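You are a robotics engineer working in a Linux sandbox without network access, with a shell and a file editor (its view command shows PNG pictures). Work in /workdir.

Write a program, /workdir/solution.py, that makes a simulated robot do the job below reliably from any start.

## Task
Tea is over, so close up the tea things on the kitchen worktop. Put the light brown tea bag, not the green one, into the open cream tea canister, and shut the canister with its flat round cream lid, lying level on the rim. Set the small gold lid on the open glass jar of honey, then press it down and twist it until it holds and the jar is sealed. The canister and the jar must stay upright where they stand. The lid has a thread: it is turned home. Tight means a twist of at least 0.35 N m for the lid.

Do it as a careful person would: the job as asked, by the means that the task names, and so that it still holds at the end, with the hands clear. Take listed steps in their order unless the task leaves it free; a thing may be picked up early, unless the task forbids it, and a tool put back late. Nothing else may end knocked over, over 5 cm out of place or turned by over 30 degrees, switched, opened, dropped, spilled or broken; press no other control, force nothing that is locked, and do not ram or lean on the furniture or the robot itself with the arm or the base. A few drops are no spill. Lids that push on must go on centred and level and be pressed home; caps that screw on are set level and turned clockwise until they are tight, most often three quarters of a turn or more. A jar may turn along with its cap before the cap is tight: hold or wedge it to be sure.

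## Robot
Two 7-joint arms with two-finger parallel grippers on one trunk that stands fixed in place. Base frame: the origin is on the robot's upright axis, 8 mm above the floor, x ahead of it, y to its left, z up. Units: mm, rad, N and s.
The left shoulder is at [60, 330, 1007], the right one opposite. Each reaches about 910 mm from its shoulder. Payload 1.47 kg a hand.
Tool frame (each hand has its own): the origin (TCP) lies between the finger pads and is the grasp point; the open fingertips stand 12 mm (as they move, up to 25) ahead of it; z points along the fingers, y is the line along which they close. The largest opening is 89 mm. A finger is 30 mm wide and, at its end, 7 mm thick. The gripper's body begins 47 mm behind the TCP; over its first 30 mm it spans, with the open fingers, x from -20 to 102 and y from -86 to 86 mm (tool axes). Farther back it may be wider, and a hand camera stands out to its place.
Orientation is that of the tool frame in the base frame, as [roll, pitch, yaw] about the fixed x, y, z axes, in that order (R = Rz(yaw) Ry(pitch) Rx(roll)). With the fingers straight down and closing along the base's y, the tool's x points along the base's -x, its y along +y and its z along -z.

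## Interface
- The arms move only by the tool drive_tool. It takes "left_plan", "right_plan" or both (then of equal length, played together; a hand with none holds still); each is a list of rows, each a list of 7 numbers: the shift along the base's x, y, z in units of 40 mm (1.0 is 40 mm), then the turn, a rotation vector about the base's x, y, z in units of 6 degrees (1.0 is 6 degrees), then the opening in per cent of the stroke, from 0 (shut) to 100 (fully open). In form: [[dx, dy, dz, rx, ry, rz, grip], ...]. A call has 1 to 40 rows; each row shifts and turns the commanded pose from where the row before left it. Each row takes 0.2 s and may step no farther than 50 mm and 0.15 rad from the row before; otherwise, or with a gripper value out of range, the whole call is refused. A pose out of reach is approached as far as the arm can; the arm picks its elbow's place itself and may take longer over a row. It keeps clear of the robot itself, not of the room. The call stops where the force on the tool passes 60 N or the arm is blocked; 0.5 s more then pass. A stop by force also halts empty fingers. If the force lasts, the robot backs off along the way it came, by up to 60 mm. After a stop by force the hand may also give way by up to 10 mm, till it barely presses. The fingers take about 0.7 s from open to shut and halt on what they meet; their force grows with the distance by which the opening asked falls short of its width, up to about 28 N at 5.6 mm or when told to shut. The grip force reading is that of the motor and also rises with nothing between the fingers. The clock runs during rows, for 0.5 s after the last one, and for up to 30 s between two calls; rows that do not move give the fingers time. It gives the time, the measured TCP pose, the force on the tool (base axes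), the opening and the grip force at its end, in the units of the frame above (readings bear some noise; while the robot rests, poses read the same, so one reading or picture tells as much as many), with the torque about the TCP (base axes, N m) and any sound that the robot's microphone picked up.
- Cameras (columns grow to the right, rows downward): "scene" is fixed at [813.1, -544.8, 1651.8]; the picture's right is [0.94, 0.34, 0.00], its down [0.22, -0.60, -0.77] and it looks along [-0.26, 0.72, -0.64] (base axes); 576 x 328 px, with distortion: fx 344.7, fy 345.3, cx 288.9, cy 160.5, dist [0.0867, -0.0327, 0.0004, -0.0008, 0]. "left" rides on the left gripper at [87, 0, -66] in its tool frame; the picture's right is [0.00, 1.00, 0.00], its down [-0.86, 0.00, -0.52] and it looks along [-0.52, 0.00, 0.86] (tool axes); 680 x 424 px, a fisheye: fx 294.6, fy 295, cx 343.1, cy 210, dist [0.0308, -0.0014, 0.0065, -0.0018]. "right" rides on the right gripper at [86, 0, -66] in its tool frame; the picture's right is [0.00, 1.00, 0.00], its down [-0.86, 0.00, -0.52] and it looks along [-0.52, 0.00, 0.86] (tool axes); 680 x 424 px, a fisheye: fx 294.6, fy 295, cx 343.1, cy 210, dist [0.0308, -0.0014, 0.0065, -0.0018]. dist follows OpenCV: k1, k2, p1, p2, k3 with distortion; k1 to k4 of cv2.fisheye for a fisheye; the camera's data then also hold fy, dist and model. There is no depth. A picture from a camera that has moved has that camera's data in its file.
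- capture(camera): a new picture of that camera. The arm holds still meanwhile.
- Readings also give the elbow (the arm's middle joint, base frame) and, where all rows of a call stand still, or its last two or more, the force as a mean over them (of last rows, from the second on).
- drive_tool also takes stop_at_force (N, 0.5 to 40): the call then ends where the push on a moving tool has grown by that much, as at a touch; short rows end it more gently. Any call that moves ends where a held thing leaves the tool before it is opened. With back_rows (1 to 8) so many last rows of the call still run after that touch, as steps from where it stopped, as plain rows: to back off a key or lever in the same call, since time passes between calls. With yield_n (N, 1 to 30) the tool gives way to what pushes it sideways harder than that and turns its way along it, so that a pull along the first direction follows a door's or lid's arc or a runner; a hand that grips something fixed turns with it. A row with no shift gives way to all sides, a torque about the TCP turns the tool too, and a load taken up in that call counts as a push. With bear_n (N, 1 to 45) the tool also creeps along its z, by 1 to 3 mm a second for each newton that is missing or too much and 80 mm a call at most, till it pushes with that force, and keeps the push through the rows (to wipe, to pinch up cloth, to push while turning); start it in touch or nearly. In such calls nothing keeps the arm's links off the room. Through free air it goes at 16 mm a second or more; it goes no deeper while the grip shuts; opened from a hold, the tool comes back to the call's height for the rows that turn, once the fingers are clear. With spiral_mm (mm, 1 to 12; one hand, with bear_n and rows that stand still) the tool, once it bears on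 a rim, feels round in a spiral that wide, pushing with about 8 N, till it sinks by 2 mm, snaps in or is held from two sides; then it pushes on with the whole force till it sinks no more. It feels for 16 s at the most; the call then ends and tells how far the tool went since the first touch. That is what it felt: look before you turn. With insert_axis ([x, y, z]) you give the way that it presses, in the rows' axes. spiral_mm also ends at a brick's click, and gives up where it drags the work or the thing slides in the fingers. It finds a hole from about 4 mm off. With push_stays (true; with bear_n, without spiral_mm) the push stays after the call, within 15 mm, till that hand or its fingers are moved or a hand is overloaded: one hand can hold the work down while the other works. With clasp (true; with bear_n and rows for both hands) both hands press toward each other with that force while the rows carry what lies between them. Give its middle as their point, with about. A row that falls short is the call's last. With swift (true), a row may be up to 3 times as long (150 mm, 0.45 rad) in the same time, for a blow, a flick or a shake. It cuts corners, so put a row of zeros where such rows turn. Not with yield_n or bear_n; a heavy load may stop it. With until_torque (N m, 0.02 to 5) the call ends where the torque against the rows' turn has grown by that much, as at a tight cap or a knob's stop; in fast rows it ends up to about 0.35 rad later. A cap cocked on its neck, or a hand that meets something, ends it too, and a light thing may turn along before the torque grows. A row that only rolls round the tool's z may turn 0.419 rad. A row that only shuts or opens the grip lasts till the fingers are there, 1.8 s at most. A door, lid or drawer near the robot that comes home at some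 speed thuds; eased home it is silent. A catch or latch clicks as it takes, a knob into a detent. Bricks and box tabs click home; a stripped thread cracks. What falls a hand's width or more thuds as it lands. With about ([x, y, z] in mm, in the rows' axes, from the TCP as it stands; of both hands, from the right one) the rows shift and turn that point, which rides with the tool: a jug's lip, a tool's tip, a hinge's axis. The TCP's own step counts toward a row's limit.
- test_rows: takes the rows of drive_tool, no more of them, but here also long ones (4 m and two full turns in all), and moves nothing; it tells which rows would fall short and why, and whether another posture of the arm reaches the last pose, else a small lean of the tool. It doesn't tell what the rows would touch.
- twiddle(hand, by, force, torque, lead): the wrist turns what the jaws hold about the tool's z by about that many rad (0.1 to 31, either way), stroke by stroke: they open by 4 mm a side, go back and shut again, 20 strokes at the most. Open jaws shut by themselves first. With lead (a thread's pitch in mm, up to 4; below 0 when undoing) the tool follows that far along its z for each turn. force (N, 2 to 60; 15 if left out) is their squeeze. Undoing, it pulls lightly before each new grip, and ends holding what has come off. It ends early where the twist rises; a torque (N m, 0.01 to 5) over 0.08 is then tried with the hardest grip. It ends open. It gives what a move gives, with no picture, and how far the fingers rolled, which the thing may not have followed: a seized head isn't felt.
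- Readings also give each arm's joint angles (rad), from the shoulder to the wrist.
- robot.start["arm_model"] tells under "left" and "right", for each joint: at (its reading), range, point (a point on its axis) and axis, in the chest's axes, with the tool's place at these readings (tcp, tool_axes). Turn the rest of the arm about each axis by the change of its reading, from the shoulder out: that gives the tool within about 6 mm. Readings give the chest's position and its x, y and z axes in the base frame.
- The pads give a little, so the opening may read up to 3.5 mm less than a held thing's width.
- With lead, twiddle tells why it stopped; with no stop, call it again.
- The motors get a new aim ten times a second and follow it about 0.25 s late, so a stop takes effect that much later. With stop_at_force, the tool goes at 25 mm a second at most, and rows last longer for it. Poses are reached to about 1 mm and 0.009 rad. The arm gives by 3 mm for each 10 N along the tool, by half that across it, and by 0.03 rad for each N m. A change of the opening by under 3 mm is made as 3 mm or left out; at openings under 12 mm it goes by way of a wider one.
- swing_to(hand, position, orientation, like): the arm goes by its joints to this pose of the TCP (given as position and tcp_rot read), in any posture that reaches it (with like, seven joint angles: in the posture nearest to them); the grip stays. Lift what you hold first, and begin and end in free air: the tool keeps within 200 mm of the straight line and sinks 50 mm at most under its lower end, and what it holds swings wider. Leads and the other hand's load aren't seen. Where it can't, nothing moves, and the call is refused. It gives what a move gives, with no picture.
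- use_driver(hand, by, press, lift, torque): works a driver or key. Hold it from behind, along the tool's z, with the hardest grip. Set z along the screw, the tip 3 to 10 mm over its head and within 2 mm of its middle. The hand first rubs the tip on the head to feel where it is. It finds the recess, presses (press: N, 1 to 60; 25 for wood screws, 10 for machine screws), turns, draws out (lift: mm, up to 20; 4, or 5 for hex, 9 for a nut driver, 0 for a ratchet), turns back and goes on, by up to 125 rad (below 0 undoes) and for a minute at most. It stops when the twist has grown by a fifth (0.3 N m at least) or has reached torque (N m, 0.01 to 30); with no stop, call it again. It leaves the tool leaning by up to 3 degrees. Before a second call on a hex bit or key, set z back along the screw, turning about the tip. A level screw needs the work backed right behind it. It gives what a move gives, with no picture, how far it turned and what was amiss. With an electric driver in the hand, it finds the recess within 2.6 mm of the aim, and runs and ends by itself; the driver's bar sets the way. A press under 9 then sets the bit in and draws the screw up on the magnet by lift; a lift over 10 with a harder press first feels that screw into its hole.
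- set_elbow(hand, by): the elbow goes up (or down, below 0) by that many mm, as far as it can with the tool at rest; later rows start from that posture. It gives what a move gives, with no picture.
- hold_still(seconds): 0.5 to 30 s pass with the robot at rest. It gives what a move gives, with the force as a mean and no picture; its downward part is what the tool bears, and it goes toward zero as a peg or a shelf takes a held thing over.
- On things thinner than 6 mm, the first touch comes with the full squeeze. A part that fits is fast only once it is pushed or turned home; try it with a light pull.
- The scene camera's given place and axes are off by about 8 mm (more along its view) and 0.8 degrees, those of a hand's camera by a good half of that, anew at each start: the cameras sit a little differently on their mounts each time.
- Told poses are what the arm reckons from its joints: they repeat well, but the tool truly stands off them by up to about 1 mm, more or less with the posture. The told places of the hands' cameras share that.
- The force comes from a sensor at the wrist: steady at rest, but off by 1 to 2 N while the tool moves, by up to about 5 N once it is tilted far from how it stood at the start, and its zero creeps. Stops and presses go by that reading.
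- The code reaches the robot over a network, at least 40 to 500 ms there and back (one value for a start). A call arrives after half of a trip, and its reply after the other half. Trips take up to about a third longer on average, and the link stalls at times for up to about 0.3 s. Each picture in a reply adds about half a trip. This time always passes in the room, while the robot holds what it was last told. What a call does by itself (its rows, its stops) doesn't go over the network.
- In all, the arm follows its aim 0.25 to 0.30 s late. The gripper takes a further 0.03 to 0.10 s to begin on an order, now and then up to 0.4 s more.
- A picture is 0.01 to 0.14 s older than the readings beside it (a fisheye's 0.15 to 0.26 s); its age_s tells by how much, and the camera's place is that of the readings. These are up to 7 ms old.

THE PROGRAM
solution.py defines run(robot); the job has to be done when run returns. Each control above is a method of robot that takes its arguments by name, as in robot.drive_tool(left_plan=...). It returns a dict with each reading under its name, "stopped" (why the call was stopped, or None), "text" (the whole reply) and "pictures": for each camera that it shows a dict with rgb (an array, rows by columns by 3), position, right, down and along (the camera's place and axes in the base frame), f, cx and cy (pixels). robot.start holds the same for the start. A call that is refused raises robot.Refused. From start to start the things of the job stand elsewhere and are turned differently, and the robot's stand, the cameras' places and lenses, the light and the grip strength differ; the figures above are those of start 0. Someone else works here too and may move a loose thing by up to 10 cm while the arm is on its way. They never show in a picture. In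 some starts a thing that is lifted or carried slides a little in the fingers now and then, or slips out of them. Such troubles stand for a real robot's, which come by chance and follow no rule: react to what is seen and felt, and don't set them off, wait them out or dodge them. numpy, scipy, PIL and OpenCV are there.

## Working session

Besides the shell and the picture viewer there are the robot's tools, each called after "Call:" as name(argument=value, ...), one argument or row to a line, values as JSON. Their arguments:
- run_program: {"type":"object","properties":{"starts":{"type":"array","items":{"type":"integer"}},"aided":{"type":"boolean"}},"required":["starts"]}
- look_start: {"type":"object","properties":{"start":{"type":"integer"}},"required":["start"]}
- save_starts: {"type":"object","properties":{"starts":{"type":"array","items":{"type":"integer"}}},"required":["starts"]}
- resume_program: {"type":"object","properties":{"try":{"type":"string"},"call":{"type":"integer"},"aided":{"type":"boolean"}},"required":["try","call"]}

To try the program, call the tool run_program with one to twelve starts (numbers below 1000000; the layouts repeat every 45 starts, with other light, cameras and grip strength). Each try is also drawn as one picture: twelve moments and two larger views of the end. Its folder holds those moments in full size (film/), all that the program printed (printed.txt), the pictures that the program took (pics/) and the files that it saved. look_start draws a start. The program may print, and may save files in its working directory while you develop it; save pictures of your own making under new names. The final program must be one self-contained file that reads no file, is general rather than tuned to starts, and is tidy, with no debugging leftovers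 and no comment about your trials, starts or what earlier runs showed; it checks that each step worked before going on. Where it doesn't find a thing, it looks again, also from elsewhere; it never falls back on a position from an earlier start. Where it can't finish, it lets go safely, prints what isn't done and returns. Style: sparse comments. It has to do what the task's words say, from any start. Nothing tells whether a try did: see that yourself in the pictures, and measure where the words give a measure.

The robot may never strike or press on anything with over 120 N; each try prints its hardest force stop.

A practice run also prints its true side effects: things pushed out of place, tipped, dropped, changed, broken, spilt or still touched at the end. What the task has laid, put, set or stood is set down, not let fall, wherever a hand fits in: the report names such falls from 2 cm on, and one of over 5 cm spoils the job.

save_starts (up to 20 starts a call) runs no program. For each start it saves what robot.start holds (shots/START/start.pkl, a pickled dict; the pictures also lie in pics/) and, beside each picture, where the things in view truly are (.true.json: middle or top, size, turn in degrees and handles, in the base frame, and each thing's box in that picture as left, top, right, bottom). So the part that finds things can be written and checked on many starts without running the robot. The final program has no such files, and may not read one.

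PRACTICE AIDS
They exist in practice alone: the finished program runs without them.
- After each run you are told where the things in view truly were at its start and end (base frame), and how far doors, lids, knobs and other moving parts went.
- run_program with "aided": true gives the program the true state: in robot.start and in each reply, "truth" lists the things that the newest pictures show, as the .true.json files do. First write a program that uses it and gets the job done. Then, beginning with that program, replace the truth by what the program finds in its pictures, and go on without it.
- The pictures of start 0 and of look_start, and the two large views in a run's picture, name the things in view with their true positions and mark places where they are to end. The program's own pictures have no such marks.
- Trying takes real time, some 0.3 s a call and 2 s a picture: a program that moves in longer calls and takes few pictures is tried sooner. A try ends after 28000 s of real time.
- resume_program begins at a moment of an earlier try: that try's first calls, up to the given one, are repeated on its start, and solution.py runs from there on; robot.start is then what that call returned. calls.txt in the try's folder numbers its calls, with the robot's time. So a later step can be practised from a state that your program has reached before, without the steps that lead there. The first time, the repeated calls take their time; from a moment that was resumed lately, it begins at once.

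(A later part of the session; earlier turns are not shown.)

Call:
run_program(
  starts=[60001,61112,62223,63334,64445,65556,66667,67778,68889,70021,71102,72213],
)

```text
start 60001: the program ran to its end; ended at 531 s after 273 calls; force stops 0; side effects: none; picture: runs/106_start60001/film.png
truly, at the start (base frame, mm): breakfast tea bag middle [599.0, 8.0, 919.0], turned -4.0 degrees; tea canister middle [730.0, 18.0, 983.0], turned -4.0 degrees; tea canister lid middle [640.0, 155.0, 929.0], turned -4.0 degrees; clover honey jar middle [612.0, -221.0, 972.0], turned -108.0 degrees; small glass board middle [665.0, 93.0, 913.0], turned -4.0 degrees
truly, at the end (base frame, mm): tea canister middle [735.0, 14.0, 983.0], turned -4.0 degrees; tea canister lid middle [735.0, 14.0, 1056.0], turned -13.0 degrees; clover honey jar middle [610.0, -222.0, 972.0], turned -110.0 degrees; lid middle [610.0, -222.0, 1025.0], turned 104.0 degrees; large glass board middle [627.0, -395.0, 913.0], turned -4.0 degrees; small glass board middle [665.0, 93.0, 913.0], turned -4.0 degrees; kettle lid middle [935.0, 218.0, 1126.0], turned to -0.0 degrees (shut 0.0, open 82.0)
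truly, parts that move: kettle lid turns from 0 (shut) to 82 (open) degrees: -0 at the start, -0 to -0 on the way, -0 at the end; cutlery unit right drawer slides from 0 (shut) to 417 (open) mm: 0 at the start, 0 to 0 on the way, 0 at the end
Done. The gold lid took a twist of 0.78 N m.

start 61112: the program ran to its end; ended at 560 s after 366 calls; force stops 0; side effects: s clover honey jar/cap on the floor; s clover honey jar broken; spilled 160 ml or g; something was spilt; picture: runs/106_start61112/film.png
truly, at the start (base frame, mm): breakfast tea bag middle [670.0, 242.0, 921.0], turned 3.0 degrees; tea canister middle [799.0, 268.0, 985.0], turned 3.0 degrees; tea canister lid middle [692.0, 393.0, 931.0], turned 3.0 degrees; clover honey jar middle [697.0, 23.0, 974.0], turned -70.0 degrees
truly, at the end (base frame, mm): tea canister middle [812.0, 261.0, 985.0], turned 2.0 degrees; tea canister lid middle [813.0, 261.0, 1058.0], turned -13.0 degrees; clover honey jar middle [67640.0, 7636.0, -59987.0], turned -13.0 degrees; small glass board middle [732.0, 334.0, 915.0], turned 2.0 degrees; large glass board middle [750.0, -155.0, 915.0], turned 3.0 degrees
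truly, parts that move: kettle lid turns from 0 (shut) to 82 (open) degrees: -0 at the start, -0 to -0 on the way, -0 at the end; cutlery unit right drawer slides from 0 (shut) to 417 (open) mm: 0 at the start, 0 to 0 on the way, 0 at the end; cutlery unit left drawer slides from 0 (shut) to 417 (open) mm: 0 at the start, 0 to 0 on the way, 0 at the end
Trouble: the left arm does not reach
Trouble: the jar has moved
Trouble: the jar has moved
Trouble: the jar has moved
Trouble: the jar has moved
Trouble: the jar has moved
Not done: screw the gold lid tight

start 62223: the program ran to its end; ended at 637 s after 353 calls; force stops 0; side effects: none; picture: runs/106_start62223/film.png
truly, at the start (base frame, mm): breakfast tea bag middle [657.0, 201.0, 910.0], turned 5.0 degrees; tea canister middle [785.0, 232.0, 974.0], turned 5.0 degrees; tea canister lid middle [674.0, 353.0, 920.0], turned 5.0 degrees; clover honey jar middle [857.0, -121.0, 963.0], turned -94.0 degrees
truly, at the end (base frame, mm): tea canister middle [794.0, 230.0, 974.0], turned 5.0 degrees; tea canister lid middle [794.0, 230.0, 1047.0], turned -7.0 degrees; clover honey jar middle [854.0, -121.0, 963.0], turned -94.0 degrees; small glass board middle [709.0, 295.0, 904.0], turned 5.0 degrees; large glass board middle [751.0, -193.0, 904.0], turned 5.0 degrees; lid middle [854.0, -121.0, 1016.0], turned 106.0 degrees
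truly, parts that move: kettle lid turns from 0 (shut) to 82 (open) degrees: -0 at the start, -0 to -0 on the way, -0 at the end; cutlery unit right drawer slides from 0 (shut) to 417 (open) mm: 0 at the start, 0 to 0 on the way, 0 at the end
Done. The gold lid took a twist of 0.50 N m.

start 63334: the program ran to its end; ended at 506 s after 286 calls; force stops 0; side effects: none; picture: runs/106_start63334/film.png
truly, at the start (base frame, mm): breakfast tea bag middle [603.0, 173.0, 914.0], turned 4.0 degrees; tea canister middle [731.0, 202.0, 978.0], turned 4.0 degrees; tea canister lid middle [623.0, 325.0, 923.0], turned 4.0 degrees; clover honey jar middle [586.0, -181.0, 967.0], turned -117.0 degrees
truly, at the end (base frame, mm): tea canister middle [734.0, 200.0, 978.0], turned 3.0 degrees; tea canister lid middle [734.0, 200.0, 1050.0], turned -6.0 degrees; clover honey jar middle [583.0, -183.0, 967.0], turned -117.0 degrees; lid middle [583.0, -183.0, 1019.0], turned 39.0 degrees; small glass board middle [657.0, 267.0, 908.0], turned 4.0 degrees; large glass board middle [689.0, -222.0, 908.0], turned 4.0 degrees; kettle lid middle [906.0, 429.0, 1120.0], turned to -0.0 degrees (shut 0.0, open 82.0); brown mug middle [912.0, 145.0, 1180.0], turned -66.0 degrees
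truly, parts that move: kettle lid turns from 0 (shut) to 82 (open) degrees: -0 at the start, -0 to -0 on the way, -0 at the end; cutlery unit right drawer slides from 0 (shut) to 417 (open) mm: 0 at the start, 0 to 0 on the way, 0 at the end
Done. The gold lid took a twist of 0.54 N m.

start 64445: the program ran to its end; ended at 496 s after 292 calls; force stops 0; side effects: none; picture: runs/106_start64445/film.png
truly, at the start (base frame, mm): breakfast tea bag middle [735.0, 125.0, 916.0], turned -5.0 degrees; tea canister middle [866.0, 132.0, 980.0], turned -5.0 degrees; tea canister lid middle [779.0, 271.0, 926.0], turned -5.0 degrees; clover honey jar middle [761.0, -197.0, 969.0], turned -45.0 degrees
truly, at the end (base frame, mm): tea canister middle [873.0, 131.0, 980.0], turned -5.0 degrees; tea canister lid middle [873.0, 131.0, 1053.0], turned -15.0 degrees; clover honey jar middle [756.0, -199.0, 969.0], turned -47.0 degrees; lid middle [756.0, -199.0, 1022.0], turned 85.0 degrees; large glass board middle [757.0, -279.0, 910.0], turned -5.0 degrees; small glass board middle [803.0, 208.0, 910.0], turned -5.0 degrees
truly, parts that move: kettle lid turns from 0 (shut) to 82 (open) degrees: -0 at the start, -0 to -0 on the way, -0 at the end; cutlery unit right drawer slides from 0 (shut) to 417 (open) mm: 0 at the start, 0 to 0 on the way, 0 at the end; cutlery unit left drawer slides from 0 (shut) to 417 (open) mm: 0 at the start, 0 to 0 on the way, 0 at the end
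Done. The gold lid took a twist of 0.58 N m.

start 65556: the program ran to its end; ended at 464 s after 275 calls; force stops 0; side effects: none; picture: runs/106_start65556/film.png
truly, at the start (base frame, mm): breakfast tea bag middle [709.0, 238.0, 927.0], turned 1.0 degrees; tea canister middle [839.0, 261.0, 991.0], turned 1.0 degrees; tea canister lid middle [736.0, 389.0, 937.0], turned 1.0 degrees; clover honey jar middle [683.0, -4.0, 980.0], turned -113.0 degrees
truly, at the end (base frame, mm): tea canister middle [846.0, 259.0, 991.0], turned 1.0 degrees; tea canister lid middle [846.0, 259.0, 1064.0], turned -9.0 degrees; clover honey jar middle [680.0, -4.0, 980.0], turned -113.0 degrees; small glass board middle [767.0, 330.0, 921.0], turned 1.0 degrees; lid middle [680.0, -4.0, 1033.0], turned 108.0 degrees; large glass board middle [779.0, -160.0, 921.0], turned 1.0 degrees
truly, parts that move: kettle lid turns from 0 (shut) to 82 (open) degrees: -0 at the start, -0 to -0 on the way, -0 at the end; cutlery unit right drawer slides from 0 (shut) to 417 (open) mm: 0 at the start, 0 to 0 on the way, 0 at the end; cutlery unit left drawer slides from 0 (shut) to 417 (open) mm: 0 at the start, 0 to 0 on the way, 0 at the end
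Done. The gold lid took a twist of 0.70 N m.

start 66667: the program ran to its end; ended at 490 s after 272 calls; force stops 0; side effects: none; picture: runs/106_start66667/film.png
truly, at the start (base frame, mm): breakfast tea bag middle [709.0, 185.0, 918.0], turned -4.0 degrees; tea canister middle [840.0, 197.0, 982.0], turned -4.0 degrees; tea canister lid middle [749.0, 333.0, 927.0], turned -4.0 degrees; clover honey jar middle [724.0, -139.0, 971.0], turned -65.0 degrees
truly, at the end (base frame, mm): tea canister middle [849.0, 197.0, 982.0], turned -4.0 degrees; tea canister lid middle [849.0, 196.0, 1054.0], turned -14.0 degrees; clover honey jar middle [720.0, -140.0, 971.0], turned -67.0 degrees; lid middle [720.0, -140.0, 1023.0], turned 72.0 degrees; large glass board middle [743.0, -218.0, 912.0], turned -4.0 degrees; small glass board middle [775.0, 270.0, 912.0], turned -4.0 degrees
truly, parts that move: kettle lid turns from 0 (shut) to 82 (open) degrees: -0 at the start, -0 to -0 on the way, -0 at the end; cutlery unit right drawer slides from 0 (shut) to 417 (open) mm: 0 at the start, 0 to 0 on the way, 0 at the end; cutlery unit left drawer slides from 0 (shut) to 417 (open) mm: 0 at the start, 0 to 0 on the way, 0 at the end
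Done. The gold lid took a twist of 0.79 N m.

start 67778: the program ran to its end; ended at 494 s after 281 calls; force stops 0; side effects: none; picture: runs/106_start67778/film.png
truly, at the start (base frame, mm): breakfast tea bag middle [685.0, 237.0, 910.0], turned 5.0 degrees; tea canister middle [813.0, 268.0, 974.0], turned 5.0 degrees; tea canister lid middle [702.0, 389.0, 920.0], turned 5.0 degrees; clover honey jar middle [772.0, -65.0, 963.0], turned -85.0 degrees
truly, at the end (base frame, mm): tea canister middle [820.0, 269.0, 974.0], turned 5.0 degrees; tea canister lid middle [821.0, 269.0, 1047.0], turned -7.0 degrees; clover honey jar middle [769.0, -65.0, 963.0], turned -85.0 degrees; small glass board middle [738.0, 332.0, 904.0], turned 5.0 degrees; lid middle [769.0, -65.0, 1016.0], turned 105.0 degrees; large glass board middle [780.0, -156.0, 904.0], turned 5.0 degrees
truly, parts that move: kettle lid turns from 0 (shut) to 82 (open) degrees: -0 at the start, -0 to -0 on the way, -0 at the end; cutlery unit right drawer slides from 0 (shut) to 417 (open) mm: 0 at the start, 0 to 0 on the way, 0 at the end; cutlery unit left drawer slides from 0 (shut) to 417 (open) mm: 0 at the start, 0 to 0 on the way, 0 at the end
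Done. The gold lid took a twist of 0.76 N m.

start 68889: the program ran to its end; ended at 517 s after 282 calls; force stops 0; side effects: none; picture: runs/106_start68889/film.png
truly, at the start (base frame, mm): breakfast tea bag middle [671.0, 145.0, 912.0], turned -2.0 degrees; tea canister middle [802.0, 161.0, 976.0], turned -2.0 degrees; tea canister lid middle [706.0, 294.0, 922.0], turned -2.0 degrees; clover honey jar middle [672.0, -184.0, 965.0], turned -75.0 degrees
truly, at the end (base frame, mm): tea canister middle [806.0, 160.0, 976.0], turned -3.0 degrees; tea canister lid middle [806.0, 160.0, 1049.0], turned -12.0 degrees; clover honey jar middle [671.0, -184.0, 965.0], turned -76.0 degrees; lid middle [671.0, -184.0, 1018.0], turned 58.0 degrees; large glass board middle [717.0, -257.0, 906.0], turned -2.0 degrees; small glass board middle [734.0, 233.0, 906.0], turned -2.0 degrees
truly, parts that move: kettle lid turns from 0 (shut) to 82 (open) degrees: -0 at the start, -0 to -0 on the way, -0 at the end; cutlery unit right drawer slides from 0 (shut) to 417 (open) mm: 0 at the start, 0 to 0 on the way, 0 at the end; cutlery unit left drawer slides from 0 (shut) to 417 (open) mm: 0 at the start, 0 to 0 on the way, 0 at the end
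Done. The gold lid took a twist of 0.58 N m.

start 70021: the program ran to its end; ended at 588 s after 293 calls; force stops 0; side effects: none; picture: runs/106_start70021/film.png
truly, at the start (base frame, mm): breakfast tea bag middle [615.0, -384.0, 914.0], turned -50.0 degrees; tea canister middle [715.0, -470.0, 978.0], turned -50.0 degrees; tea canister lid middle [750.0, -310.0, 924.0], turned -50.0 degrees; clover honey jar middle [504.0, -610.0, 967.0], turned 160.0 degrees
truly, at the end (base frame, mm): breakfast tea bag middle [714.0, -469.0, 918.0], turned -14.0 degrees; tea canister middle [721.0, -471.0, 978.0], turned -50.0 degrees; tea canister lid middle [721.0, -471.0, 1051.0], turned -49.0 degrees; clover honey jar middle [499.0, -610.0, 967.0], turned 132.0 degrees; lid middle [499.0, -610.0, 1020.0], turned 44.0 degrees; small glass board middle [723.0, -372.0, 908.0], turned -50.0 degrees; brown mug middle [776.0, -649.0, 1180.0], turned -120.0 degrees
truly, parts that move: front right ring knob turns from 0 (shut) to 165 (open) degrees: 0 at the start, 0 to 0 on the way, 0 at the end; back right ring knob turns from 0 (shut) to 165 (open) degrees: 0 at the start, 0 to 0 on the way, 0 at the end; top oven dial turns from 0 (shut) to 200 (open) degrees: 0 at the start, 0 to 0 on the way, 0 at the end; kettle lid turns from 0 (shut) to 82 (open) degrees: -0 at the start, -0 to -0 on the way, -0 at the end; cutlery unit right drawer slides from 0 (shut) to 417 (open) mm: 0 at the start, 0 to 0 on the way, 0 at the end; cutlery unit left drawer slides from 0 (shut) to 417 (open) mm: 0 at the start, 0 to 0 on the way, 0 at the end
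Done. The gold lid took a twist of 0.55 N m.

start 71102: the program ran to its end; ended at 492 s after 291 calls; force stops 0; side effects: none; picture: runs/106_start71102/film.png
truly, at the start (base frame, mm): breakfast tea bag middle [670.0, 242.0, 921.0], turned 3.0 degrees; tea canister middle [799.0, 268.0, 985.0], turned 3.0 degrees; tea canister lid middle [692.0, 393.0, 931.0], turned 3.0 degrees; clover honey jar middle [697.0, 23.0, 974.0], turned -70.0 degrees
truly, at the end (base frame, mm): tea canister middle [803.0, 265.0, 985.0], turned 3.0 degrees; tea canister lid middle [803.0, 265.0, 1058.0], turned -7.0 degrees; clover honey jar middle [694.0, 22.0, 974.0], turned -68.0 degrees; small glass board middle [725.0, 334.0, 915.0], turned 3.0 degrees; lid middle [694.0, 22.0, 1027.0], turned 114.0 degrees; large glass board middle [750.0, -155.0, 915.0], turned 3.0 degrees
truly, parts that move: kettle lid turns from 0 (shut) to 82 (open) degrees: -0 at the start, -0 to -0 on the way, -0 at the end; cutlery unit right drawer slides from 0 (shut) to 417 (open) mm: 0 at the start, 0 to 0 on the way, 0 at the end; cutlery unit left drawer slides from 0 (shut) to 417 (open) mm: 0 at the start, 0 to 0 on the way, 0 at the end
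Done. The gold lid took a twist of 0.91 N m.

start 72213: the program ran to its end; ended at 577 s after 372 calls; force stops 0; side effects: none; picture: runs/106_start72213/film.png
truly, at the start (base frame, mm): breakfast tea bag middle [657.0, 200.0, 910.0], turned 5.0 degrees; tea canister middle [785.0, 231.0, 974.0], turned 5.0 degrees; tea canister lid middle [674.0, 352.0, 920.0], turned 5.0 degrees; clover honey jar middle [857.0, -121.0, 963.0], turned -94.0 degrees
truly, at the end (base frame, mm): tea canister middle [791.0, 231.0, 974.0], turned 5.0 degrees; tea canister lid middle [791.0, 231.0, 1047.0], turned -5.0 degrees; clover honey jar middle [854.0, -121.0, 963.0], turned -95.0 degrees; small glass board middle [709.0, 295.0, 904.0], turned 5.0 degrees; large glass board middle [751.0, -193.0, 904.0], turned 5.0 degrees; lid middle [854.0, -121.0, 1016.0], turned 98.0 degrees
truly, parts that move: kettle lid turns from 0 (shut) to 82 (open) degrees: -0 at the start, -0 to -0 on the way, -0 at the end; cutlery unit right drawer slides from 0 (shut) to 417 (open) mm: 0 at the start, 0 to 0 on the way, 0 at the end
Done. The gold lid took a twist of 0.79 N m.
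```

```bash
cd /workdir; ls runs/106_start61112; cat runs/106_start61112/printed.txt; cat runs/106_start61112/calls.txt | tail -80
```

```text
calls.txt
film
film.png
pics
printed.txt
solution.py
Trouble: the left arm does not reach
Trouble: the jar has moved
Trouble: the jar has moved
Trouble: the jar has moved
Trouble: the jar has moved
Trouble: the jar has moved
Not done: screw the gold lid tight
287 442.0 s drive_tool
288 444.2 s drive_tool
289 446.7 s swing_to
290 448.1 s drive_tool
291 449.7 s drive_tool
292 449.8 s capture
293 451.2 s drive_tool
294 454.1 s drive_tool
295 455.2 s drive_tool
296 456.2 s drive_tool
297 457.8 s drive_tool
298 461.2 s drive_tool
299 465.4 s swing_to
300 466.6 s drive_tool
301 466.6 s capture
302 467.9 s drive_tool
303 467.9 s capture
304 469.2 s drive_tool
305 469.2 s capture
306 470.4 s drive_tool
307 470.5 s capture
308 471.8 s drive_tool
309 471.8 s capture
310 473.1 s drive_tool
311 473.1 s capture
312 479.7 s drive_tool
313 483.3 s swing_to
314 484.8 s drive_tool
315 487.0 s drive_tool
316 489.5 s swing_to
317 490.9 s drive_tool
318 492.4 s drive_tool
319 492.5 s capture
320 493.9 s drive_tool
321 496.8 s drive_tool
322 498.0 s drive_tool
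323 499.0 s drive_tool
324 500.6 s drive_tool
325 503.3 s drive_tool
326 507.4 s swing_to
327 508.6 s drive_tool
328 508.7 s capture
329 509.9 s drive_tool
330 509.9 s capture
331 511.2 s drive_tool
332 511.3 s capture
333 512.5 s drive_tool
334 512.5 s capture
335 513.8 s drive_tool
336 513.9 s capture
337 515.1 s drive_tool
338 515.1 s capture
339 521.8 s drive_tool
340 524.5 s swing_to
341 525.9 s drive_tool
342 528.1 s drive_tool
343 530.7 s swing_to
344 532.1 s drive_tool
345 533.7 s drive_tool
346 533.7 s capture
347 535.2 s drive_tool
348 538.0 s drive_tool
349 539.2 s drive_tool
350 540.2 s drive_tool
351 541.8 s drive_tool
352 545.2 s drive_tool
353 549.4 s swing_to
354 550.5 s drive_tool
355 550.6 s capture
356 552.0 s drive_tool
357 552.0 s capture
358 553.3 s drive_tool
359 553.3 s capture
360 554.6 s drive_tool
361 554.6 s capture
362 555.9 s drive_tool
363 556.0 s capture
364 557.2 s drive_tool
365 557.2 s capture
366 559.7 s drive_tool
```

View /workdir/runs/106_start61112/film.png

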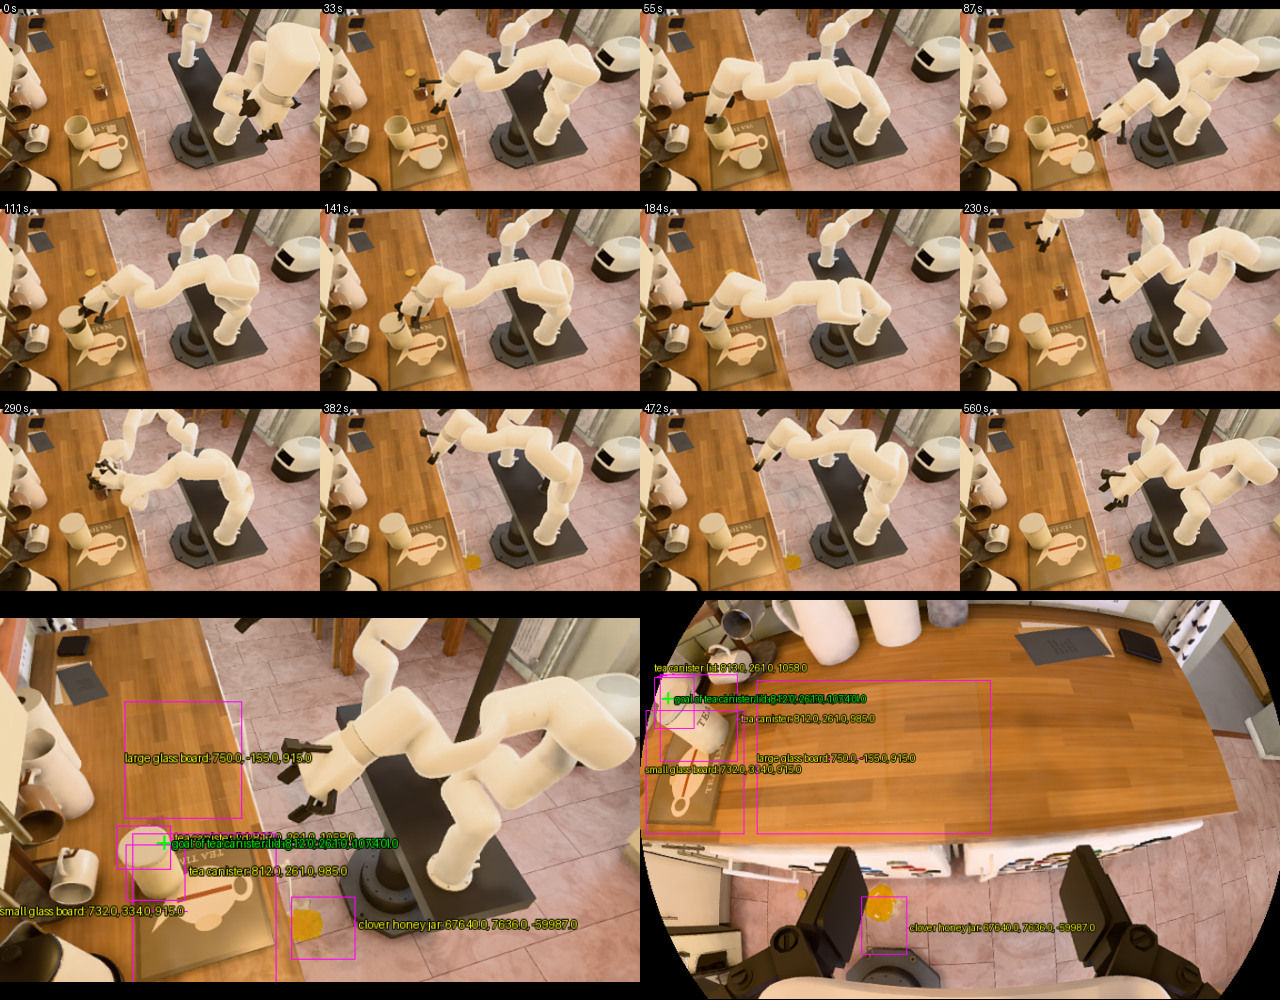

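```bash
cd /workdir/dev; wc -l vision.py motion.py job.py debug.py; cat motion.py
```

```text
  328 vision.py
  174 motion.py
  654 job.py
   64 debug.py
 1220 total


# ---------------------------------------------------------------- moving

def attitude(heading, lean, roll=0):
    """Tool axes with the fingers down, leant out along the heading; at roll 0 the camera is on the far side."""
    return spin(heading) @ spin(-lean, (0, 1, 0)) @ np.diag([1.0, -1.0, -1.0]) @ spin(roll)


def facing(tool):
    """Level axes whose x is the heading of the fingers."""
    return spin(np.degrees(np.arctan2(tool[1, 2], tool[0, 2])))


def lean_of(tool):
    return np.degrees(np.arccos(-tool[2, 2]))


def turn_between(axes, others):
    return Rotation.from_matrix(others @ axes.T).as_rotvec(degrees=True)


def hand_spheres(tcp, tool, opening):
    """Centres and radii of spheres that cover a hand with its camera."""
    y, z = opening / 2, fingertip(opening)
    rods = [((x, y + 3.5, z - 4), (x, y + 3.5, z - 38), 4.5, 5) for x in (-12, 0, 12)]
    rods += [((x, y + 11, z - 46), (x, 20, -76), 8, 4) for x in (-9, 9)]
    rods += [((0, y + 7, z - 16), (0, y + 9, z - 42), 8, 3), ((0, y + 28, z - 64), (0, 40, -90), 15, 4),
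             ((0, 10, -66), (0, 33, -66), 20, 2), ((0, 15, -108), (0, 12, -163), 40, 3),
             ((-40, 12, -100), (-40, 12, -105), 22, 1), ((0, 0, -190), (0, 0, -265), 44, 4),
             ((90, 0, -82), (90, 0, -82), 18, 1), ((75, 0, -92), (45, 0, -113), 13, 3)]
    centres = np.vstack([np.linspace(a, b, n) for a, b, _, n in rods])
    radii = np.concatenate([[radius] * n for _, _, radius, n in rods])
    return tcp + np.vstack([centres, centres * (1, -1, 1)]) @ tool.T, np.tile(radii, 2)


def gap_between(a, b):
    return (cdist(a[0], b[0]) - a[1][:, None] - b[1]).min()


def gap_to_tube(spheres, foot, outer, height, inner=0):
    centres, radii = spheres
    out = np.maximum(apart(centres, foot) - outer, inner - apart(centres, foot))
    return (np.hypot(out.clip(0), (centres[:, 2] - foot[2] - height).clip(0)) - radii).min()


class Arm:
    def __init__(self, robot, side):
        self.robot, self.side, self.mount = robot, side, None
        self.shoulder = np.array([60.0, 330.0 if side == "left" else -330.0, 1007.0])
        self.read(robot.start)
        self.grip = self.opening

    def read(self, reply):
        value = {key[len(self.side) + 1:]: reply[key] for key in reply if key.startswith(self.side)}
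        self.tcp = np.array(value["position"], float)
        self.tool = Rotation.from_euler("xyz", value["tcp_rot"]).as_matrix()
        self.force = np.array(value.get("mean force", value["ft_force"]), float)
        self.torque = np.array(value["ft_torque"], float)
        self.opening, self.joints = value["opening"], value["joint angles"]

    def heading(self, point):
        return np.degrees(np.arctan2(*(point - self.shoulder)[1::-1]))

    def slack(self, tcp, tool):
        """How much farther the arm could stretch at this pose."""
        reach = tcp - 247 * tool[:, 2] - self.shoulder
        along = reach @ tool[:, 2]
        return 648 - np.hypot(along, np.sqrt(reach @ reach - along ** 2) - 76)

    def drive(self, shift=ZERO, turn=ZERO, about=None, step=40, rate=8, rest=0, **options):
        """Shifts the tool and turns it about a point, by step mm and rate degrees a row. Returns why it stopped."""
        lever = ZERO if about is None else self.tcp - about
        count = int(np.ceil(np.clip(max(np.linalg.norm(shift) / step, np.linalg.norm(turn) / rate), 1, 40 - rest)))
        path = np.array([shift * f + spin(f, turn) @ lever for f in np.linspace(0, 1, count + 1)])
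        rows = np.zeros((count + rest, 7))
        rows[:count, :3], rows[:count, 3:6], rows[:, 6] = np.diff(path, axis=0) / 40, turn / count / 6, self.grip / 0.89
        reply = self.robot.drive_tool(**{self.side + "_plan": rows.clip(None, 100).tolist()}, **options)
        self.read(reply)
        return reply["stopped"] or ""

    def move(self, tcp, tool=None, exact=False, **options):
        """Goes straight to a pose through free air."""
        tool = self.tool if tool is None else tool
        for _ in range(4):
            stopped = self.drive(tcp - self.tcp, turn_between(self.tool, tool), rest=1, **options)
            if stopped and "left the tool" not in stopped:
                raise Trouble(f"the {self.side} arm was stopped: {stopped}")
            if np.linalg.norm(tcp - self.tcp) < (0.7 if exact else 3):
                return
        if np.linalg.norm(tcp - self.tcp) > 3:
            raise Trouble(f"the {self.side} arm does not reach")

    def swing(self, tcp, tool):
        """Goes by the joints into an easy posture; on a straight way out, the shoulder may wind up."""
        self.read(self.robot.swing_to(hand=self.side, position=tcp.tolist(), like=[0, 0, 0, 1.4, 0, 0.6, 0],
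                                      orientation=Rotation.from_matrix(tool).as_euler("xyz").tolist()))

    def unwind(self):
        """Near the end of the wrist's roll, the tool would stray from a straight way."""
        if abs(self.joints[-1]) > 2:
            with suppress(self.robot.Refused):
                self.swing(self.tcp, self.tool)

    def travel(self, tcp, tool, height, **options):
        """Goes to a pose, crossing over at no less than this height."""
        if self.tcp[2] > self.lookout()[0][2] - 5:
            with suppress(self.robot.Refused):
                self.swing((tcp - 40 * ahead(self.heading(tcp))) * FLAT + max(tcp[2], height + 40) * UP, tool)
        elif self.tcp[2] < height - 10:
            self.move(self.tcp * FLAT + height * UP, **options)
        if tcp[2] < height - 10:
            self.move(tcp * FLAT + height * UP, tool, **options)
        self.move(tcp, tool, **options)

    def jaws(self, opening):
        self.grip = opening
        self.drive(rest=2)
        return self.opening

    def touch(self, depth, force=2.5):
        """Sinks until it is stopped twice at one height, by depth at the most. Returns whether it was."""
        lowest, stopped_at = self.tcp[2] - depth, np.inf
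        for _ in range(6):
            stopped = "force" in self.drive((lowest - self.tcp[2]) * UP, step=0.7, stop_at_force=force)
            if self.tcp[2] > stopped_at - 1:
                return True
            if stopped:
                stopped_at = self.tcp[2]
            elif self.tcp[2] < lowest + 2:
                break
        return stopped_at < lowest + 3

    def press(self, force, free):
        """Pushes straight down with this force; free is the force read with no contact."""
        for _ in range(14):
            strain = self.force - free - force * UP
            if strain[2] > -2 or "limit" in self.drive((strain / 2).clip(-7, 7), step=3, rest=2):
                return

    def unload(self, free):
        for _ in range(10):
            if self.force[2] - free[2] < 6:
                return
            self.drive(((self.force - free) * (0.5, 0.5, 0.7)).clip(-10, 10), step=5, rest=2)

    def comes_away(self, free):
        """Whether a light pull lifts the held thing alone. If more hangs on it, that is set down again."""
        height = self.tcp[2]
        for _ in range(12):
            self.drive(3 * UP, rest=3)
            if free[2] - self.force[2] > 1.5 and self.tcp[2] > height + 2:
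                self.touch(15, 4)
                return False
            if self.tcp[2] > height + 10:
                break
        return True

    def moment(self, point):
        return self.torque + np.cross((self.tcp - point) / 1000, self.force)

    def twist(self, axis):
        """The torque on the tool about the upright through a point, anticlockwise from above."""
        return self.moment(axis)[2]

    def shot(self):
        return self.robot.capture(camera=self.side)["pictures"][self.side], self.tcp, self.tool, self.opening

    def look(self):
        return View(*self.shot(), self.mount)

    def lookout(self, heading=0, lean=50):
        """A pose high over the worktop, clear of all that stands on it."""
        return self.shoulder + 450 * ahead(heading) + 210 * UP, attitude(heading, lean)
```

```bash
cd /workdir/dev; sed -n 1,330p job.py
```

```text
# ---------------------------------------------------------------- the job

TIGHT, FIRM = 0.35, 0.5  # N m: the twist that the gold lid needs, and that which it is given
LID_SEAT, CAP_SEAT = 127, 101  # height of a lid's foot over its vessel's when it is home
LID_PITCH, LID_DROOP, DIP = 36.5, 13, 9
LOOKOUTS = (0, 30), (-45, 30), (-20, 55), (-65, 45), (35, 40)  # heading and lean

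# How a held thing can shift: its pivot, the spread of its shifts and tilts, and guesses (forward, across, up, droop).
PLAY_IN_HAND = {
    BAG: ((0, 0, 4), (3, 0.3, 0.3, 0.1, 0.5), ((0, -7, 7), (0,), (0,), (0,))),
    LID: ((-44, 0, 8), (0.7, 3, 0.5, 0.5, 3), ((0,), (0, -8, 8), (0,), range(-18, 19, 3))),
    CAP: ((0, 0, 8), (2, 0.2, 2, 0.1, 0.3), ((0, -5, 5), (0,), (0, -4, 4, 8), (0,))),
}


def pinch_pose(point, heading, lean, opening):
    """The pose whose pads close on the upright through a point, with the fingers' lowest corner at its height."""
    tool, inset = attitude(heading, lean), min(13, 0.45 * lean)
    return point - tool @ (-inset, 0, fingertip(opening)) + (16 - inset) * np.sin(np.radians(lean)) * UP, tool


def flange_pose(point, tool, opening):
    """The pose that has the lower fingertip's pad at a point, for jaws that close up and down."""
    return point - tool @ (0, -np.sign(tool[2, 1]) * opening / 2, fingertip(opening)), tool


class Job:
    def __init__(self, robot):
        self.arms = [Arm(robot, "left"), Arm(robot, "right")]
        self.troubles = Trouble, robot.Refused, ValueError, cv2.error
        self.foot, self.yaw, self.views = {}, {}, {}
        self.level = self.arms[0].shoulder[2]
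        self.held = None  # the held thing's foot and axes in the tool frame
        self.taken_from = {}  # for an arm that holds something: its pose and opening at the pick
        self.flange_openings = cycle((25.5, 25.5, 27.5))  # jaws with far to go may flick the cream lid away
        self.empty_hue, self.high_side = None, ZERO
        self.turned, self.twist = 0, 0

    @property
    def crossing(self):
        return self.level + 210

    def arm_for(self, *names):
        """The arm nearer to these things; the other makes way."""
        arm, other = sorted(self.arms, key=lambda arm: max(apart(self.foot[name], arm.shoulder) for name in names))
        self.withdraw(other)
        return arm

    def withdraw(self, arm):
        if np.linalg.norm(arm.tcp - arm.lookout()[0]) > 5:
            arm.travel(*arm.lookout(), self.crossing)

    def accomplish(self, step, worked):
        for _ in range(6):
            self.guarded(step)
            verdict = self.guarded(worked)
            if verdict or verdict is None and self.guarded(worked):
                return True
        return False

    def guarded(self, action):
        try:
            return action()
        except self.troubles as trouble:
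            print("Trouble:", trouble)
            self.let_go()

    def let_go(self):
        """Sets down what is held where it was taken, and takes the hands away."""
        for arm in self.arms:
            with suppress(*self.troubles):
                if arm in self.taken_from:
                    tcp, tool, opening = self.taken_from[arm]
                    arm.travel(tcp * FLAT + self.crossing * UP, tool, self.crossing, step=15)
                    arm.drive(min(0, tcp[2] + 30 - arm.tcp[2]) * UP, step=5, stop_at_force=6)
                    arm.touch(arm.tcp[2] - tcp[2] - 1, 5)
                    self.release(arm, opening)
                    arm.drive(-25 * arm.tool[:, 2], step=5)
            with suppress(*self.troubles):
                self.withdraw(arm)

    def release(self, arm, opening):
        arm.jaws(opening)
        del self.taken_from[arm]

    # ---- finding things

    def find_things(self):
        pairs = []
        for arm in self.arms:
            arm.swing(*arm.lookout(15))
            shots = []
            for heading, arm.grip in ((15, 89), (-15, 89), (0, 40)):
                arm.move(*arm.lookout(heading))
                shots.append(arm.shot())
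            arm.mount = calibrate(shots)
            pairs.append([View(*shot, arm.mount) for shot in shots[:2]])
        self.level = worktop_height(pairs) + 1
        self.survey([CANISTER, LID, BAG, JAR, CAP], sum(pairs, []))
        self.level = np.median([foot[2] for foot in self.foot.values()])

    def survey(self, names, views):
        """Finds things anywhere in reach, looking from more and more places."""
        def missing():
            return [name for name in names if not any(
                some and self.note(some, name, (600, 0, self.level), 750) for some in (views, views[-1:]))]

        names = missing()
        for (heading, lean), arm in product(LOOKOUTS, self.arms[::-1]):
            if names:
                arm.grip = 89
                arm.travel(*arm.lookout(max(heading, -40) if arm.side == "left" else heading, lean), self.crossing)
                views = views + [arm.look()]
                self.withdraw(arm)
                names = missing()
        if names:
            raise Trouble("cannot find the " + " and the ".join(names))

    def note(self, views, name, centre, reach):
        """Records where the pictures show a thing. Returns whether they do."""
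        if name == BAG and reach > 300:
            if CANISTER not in self.foot or LID not in self.foot:
                return False
            centre, reach = self.foot[CANISTER], 300
        found = detect(views, name, np.array(centre, float), reach)
        if name == BAG:
            found = [f for f in found if self.brownness(views, f[1]) > 0.02]
            found.sort(key=lambda f: -self.brownness(views, f[1]) if f[0] > 0.55 else 1)
        if found:
            self.foot[name], self.yaw[name], self.views[name] = *found[0][1:], views
        return bool(found)

    def brownness(self, views, foot):
        """How much redder and darker than the cream lid a tea bag is; the green one is neither."""
        pairs = [(view.tint(foot + 6 * UP, 12), view.tint(self.foot[LID] + 26 * UP, 26)) for view in views]
        bag, lid = max(pairs, key=lambda pair: pair[0][2] * pair[1][2] - pair[0][1] - pair[1][1])
        return (bag[0] - lid[0]) @ (1, -1.3, 0)

    def views_of(self, arm, point, back=45, tool=None):
        """Two pictures from over a point, the last with the camera right above it."""
        heading, views = arm.heading(point), []
        if tool is None:
            arm.grip = 89
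        for aside in (-70, 0):
            tcp = (point + spin(heading) @ (-back, aside, 0)) * FLAT + self.crossing * UP
            tools = [attitude(heading, lean) for lean in range(35, 71, 5)] if tool is None else [tool]
            while arm.slack(tcp, tools[-1]) < 10:
                tcp = tcp - 10 * ahead(heading)
            arm.travel(tcp, next(t for t in tools if arm.slack(tcp, t) >= 10), self.crossing)
            views.append(arm.look())
        return views

    def find(self, arm, name, tool=None):
        """Locates a thing from close by. A hand that holds something keeps the given tool axes."""
        for back, reach in ((45, 130), (130, 300), (45, 130), (75, 130), (20, 130)):
            last = self.foot[name] * FLAT + self.level * UP
            if not self.note(self.views_of(arm, last, back, tool), name, last, reach):
                if reach == 300 and tool is None:
                    self.survey([name], [])
            elif tool is not None or reach == 130 and apart(last, self.foot[name]) < 110:
                return self.foot[name]
        raise Trouble(f"cannot find the {name}")

    def still_there(self, name, view):
        foot, yaw, shares = refine(self.views[name] + [view], name, self.foot[name], self.yaw[name])
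        if shares[-1] < 0.8 * LEAST_SHARE[name] or apart(foot, self.foot[name]) > 3:
            return False
        self.foot[name], self.yaw[name] = foot, yaw
        return True

    # ---- choosing and making grips

    def room(self, arm, pose, opening, ignore):
        """The least of a pose's margins: to the things around it and to the end of the arm's reach."""
        spheres = hand_spheres(*pose, opening)
        gaps = [gap_to_tube(spheres, foot, *SIZE[name]) for name, foot in self.foot.items() if name not in ignore]
        return min(arm.slack(*pose), arm.slack(pose[0] * FLAT + self.crossing * UP, pose[1]), *gaps)

    def least_lean(self, arm, point, start):
        """The steepest way, from start on, in which the fingers reach down to a point."""
        return next((lean for lean in range(start, 65, 2)
                     if self.room(arm, pinch_pose(point, arm.heading(point), lean, 50), 50, SIZE) > 10), 65)

    def reach_for(self, arm, name, opening, choose):
        """Brings the open hand just over the pose that choose() gives, starting over if the thing seems moved."""
        seen_at = ZERO
        for _ in range(4):
            found_again = apart(seen_at, self.find(arm, name)) < 3
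            seen_at, (tcp, tool) = self.foot[name], choose()
            arm.grip = opening
            arm.travel(tcp + 45 * UP, tool, self.crossing)
            if self.still_there(name, arm.look()) or found_again:
                tcp = tcp + self.foot[name] - seen_at
                if not arm.drive(tcp + 8 * UP - arm.tcp, step=5, stop_at_force=6):
                    arm.move(tcp + 6 * UP, tool, exact=True)
                    if self.still_there(name, arm.look()) or found_again:
                        return tcp
        raise Trouble(f"cannot get at the {name}")

    def pick(self, arm, name, opening, squeeze, headings, leans):
        """Takes a flat thing by its sides and lifts it."""
        def choose():
            own = arm.heading(self.foot[name])
            poses = [(pinch_pose(self.foot[name], h, lean, opening), 0.05 * abs(h - own) + 0.1 * lean)
                     for h in headings() for lean in leans if abs(h - own) < 80]
            return max(poses, key=lambda p: min(self.room(arm, p[0], opening, [name]), 15) - p[1] / 4)[0]

        tcp = self.reach_for(arm, name, opening, choose)
        if not arm.touch(22):
            raise Trouble(f"found no ground beside the {name}")
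        foot = self.foot[name] + (arm.tcp - tcp) * UP
        arm.drive(2.8 * UP)
        self.taken_from[arm] = arm.tcp, arm.tool, opening
        arm.jaws(squeeze)
        self.held = (foot - arm.tcp) @ arm.tool * (1, 0, 1), arm.tool.T @ facing(arm.tool)
        arm.move(arm.tcp + 30 * UP, step=8)

    def reach_for_flange(self, arm, opening):
        def choose():
            foot, own, options = self.foot[LID], arm.heading(self.foot[LID]), []
            for turn, roll in product(range(-70, 71, 10), (-90, 90)):
                way, tool = ahead(own + turn), attitude(own + turn, 90 - LID_PITCH, roll)
                tcp, _ = flange_pose(foot - 60 * way + 5.8 * UP, tool, opening)
                room = min(*(self.room(arm, (tcp + d * way, tool), opening, [LID]) for d in (0, 30)),
                           apart(foot + 16 * way, self.foot[CANISTER]) - 94)
                options.append((min(room, 15) - 0.03 * abs(turn) - 0.001 * roll, tcp, tool))
            return max(options, key=lambda option: option[0])[1:]

        tcp = self.reach_for(arm, LID, opening, choose)
        if not arm.touch(8.5, 2):
            arm.move(tcp + UP, exact=True)

    def pinch_lid(self, arm):
        """The cream lid is wider than the jaws open, so they take its flange from above and below."""
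        way, across = facing(arm.tool)[:, 0], (self.foot[LID] - arm.tcp) @ arm.tool[:, 0]
        arm.drive(20 * way, step=3, stop_at_force=12)
        if not 13 < arm.jaws(0) < 25:
            arm.jaws(28)
            arm.drive(-20 * way, step=5)
            raise Trouble("the jaws missed the cream lid")
        self.taken_from[arm] = arm.tcp, arm.tool, 28
        arm.move(arm.tcp + 30 * UP + 9 * way, step=2)
        arm.move(arm.tcp * FLAT + self.crossing * UP, step=15)
        axes = facing(arm.tool) @ spin(LID_DROOP, (0, 1, 0))
        foot = axes @ (44, 0, -8) + across * arm.tool[:, 0] - flange_pose(ZERO, arm.tool, arm.opening)[0]
        self.held = foot @ arm.tool, arm.tool.T @ axes
        self.check_hold(arm, LID, arm.look())

    # ---- carrying

    def check_hold(self, arm, name, view):
        """Updates from a picture how the held thing sits in the fingers."""
        if arm.opening < 8:
            del self.taken_from[arm]
            raise Trouble(f"the {name} slipped out of the fingers")
        pivot, spread, guesses = PLAY_IN_HAND[name]
        foot, axes = arm.tcp + arm.tool @ self.held[0], arm.tool @ self.held[1]
        about, fits = foot + axes @ pivot, []
        for *shift, droop in product(*guesses):
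            turn, shift = spin(droop, axes[:, 1]), axes @ shift
            guess = about + shift + turn @ (foot - about)
            fits.append(fit_tilted([view], name, guess, turn @ axes, about + shift, spread))
        foot, axes, share = max(fits, key=lambda f: f[2] - 0.006 * np.linalg.norm(f[0] - foot))
        if share > (0.3 if name == LID else 0.5):
            self.held = (foot - arm.tcp) @ arm.tool, arm.tool.T @ axes

    def tilt(self, arm):
        return -np.degrees(np.arcsin(arm.tool[2] @ self.held[1][:, 0]))

    def over(self, arm, vessel, forward, height, tilt):
        """The pose that has the held thing's foot at this place from a vessel's mouth, its far side tilted down."""
        heading = arm.heading(self.foot[vessel])
        tool = spin(heading) @ spin(tilt, (0, 1, 0)) @ self.held[1].T
        return self.foot[vessel] + spin(heading) @ (forward, 0, SIZE[vessel][1] + height) - tool @ self.held[0], tool

    def bring(self, arm, name, vessel, *place):
        """Carries the held thing to a place over a vessel, until a picture from there confirms both."""
        found_again = False
        for _ in range(5):
            arm.travel(*self.over(arm, vessel, *place), self.crossing, step=18, rate=5)
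            arm.unwind()
            view, seen_at = arm.look(), self.foot[vessel]
            self.check_hold(arm, name, view)
            if not (self.still_there(vessel, view) or found_again):
                found_again = apart(self.find(arm, vessel, arm.tool), seen_at) < 3
            elif np.linalg.norm(self.over(arm, vessel, *place)[0] - arm.tcp) < 6:
                return
        raise Trouble(f"cannot get the {name} over the {vessel}")

    def dip(self, arm, vessel, forward, height):
        """Lowers a tilted lid a little off centre, so that its far edge passes the rim."""
        arm.move(*self.over(arm, vessel, forward, 22, DIP), step=15, rate=4)
        arm.move(*self.over(arm, vessel, forward, 11, DIP), exact=True, step=6)
        if arm.touch(11 - height, 3):
            arm.drive(1.5 * UP)

    def ease_on(self, arm, vessel, forward, tilt):
        """Draws the dipped edge against the rim, which centres the lid, and rights it."""
        axes = spin(arm.heading(self.foot[vessel]))
        arm.drive(axes @ (forward, 0, 0), step=1)
        far_edge = arm.tcp + arm.tool @ self.held[0] + axes @ (SIZE[vessel][0] - 6, 0, 0)
        arm.drive(turn=(tilt - self.tilt(arm)) * axes[:, 1], about=far_edge, rate=0.7, stop_at_force=3)

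    def is_on(self, name, vessel, height):
        """Whether a lid is seen on its vessel; both may have been moved."""
        for back in (45, 75, 105):
            seat = self.foot[vessel] + height * UP
            views = self.views_of(self.arm_for(vessel), seat, back)
            if any(self.note(views, name, seat, reach) for reach in (24, 130)):
                if apart(self.foot[name], seat) < 24:
                    return True
                self.foot[vessel] = self.foot[name] * FLAT + self.foot[vessel] * UP
        return False

    def fingertips_on(self, arm, point):
        heading, lean = arm.heading(point), self.least_lean(arm, point + 30 * ahead(arm.heading(point)), 25)
        return pinch_pose(point + 2 * ahead(heading), heading, lean, 0)

    def push_down(self, arm, tcp, tool, force=0):
        """Touches or presses with shut fingers at a pose. Returns how far above it they first touched."""
        arm.move(tcp + 16 * UP, tool)
        free = arm.force
        if not arm.touch(26, 3):
            raise Trouble("the fingers found no lid")
        height = arm.tcp[2] - tcp[2]
        if force:
            arm.drive(rest=19, bear_n=force, insert_axis=[0, 0, -1])
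            arm.unload(free)
```

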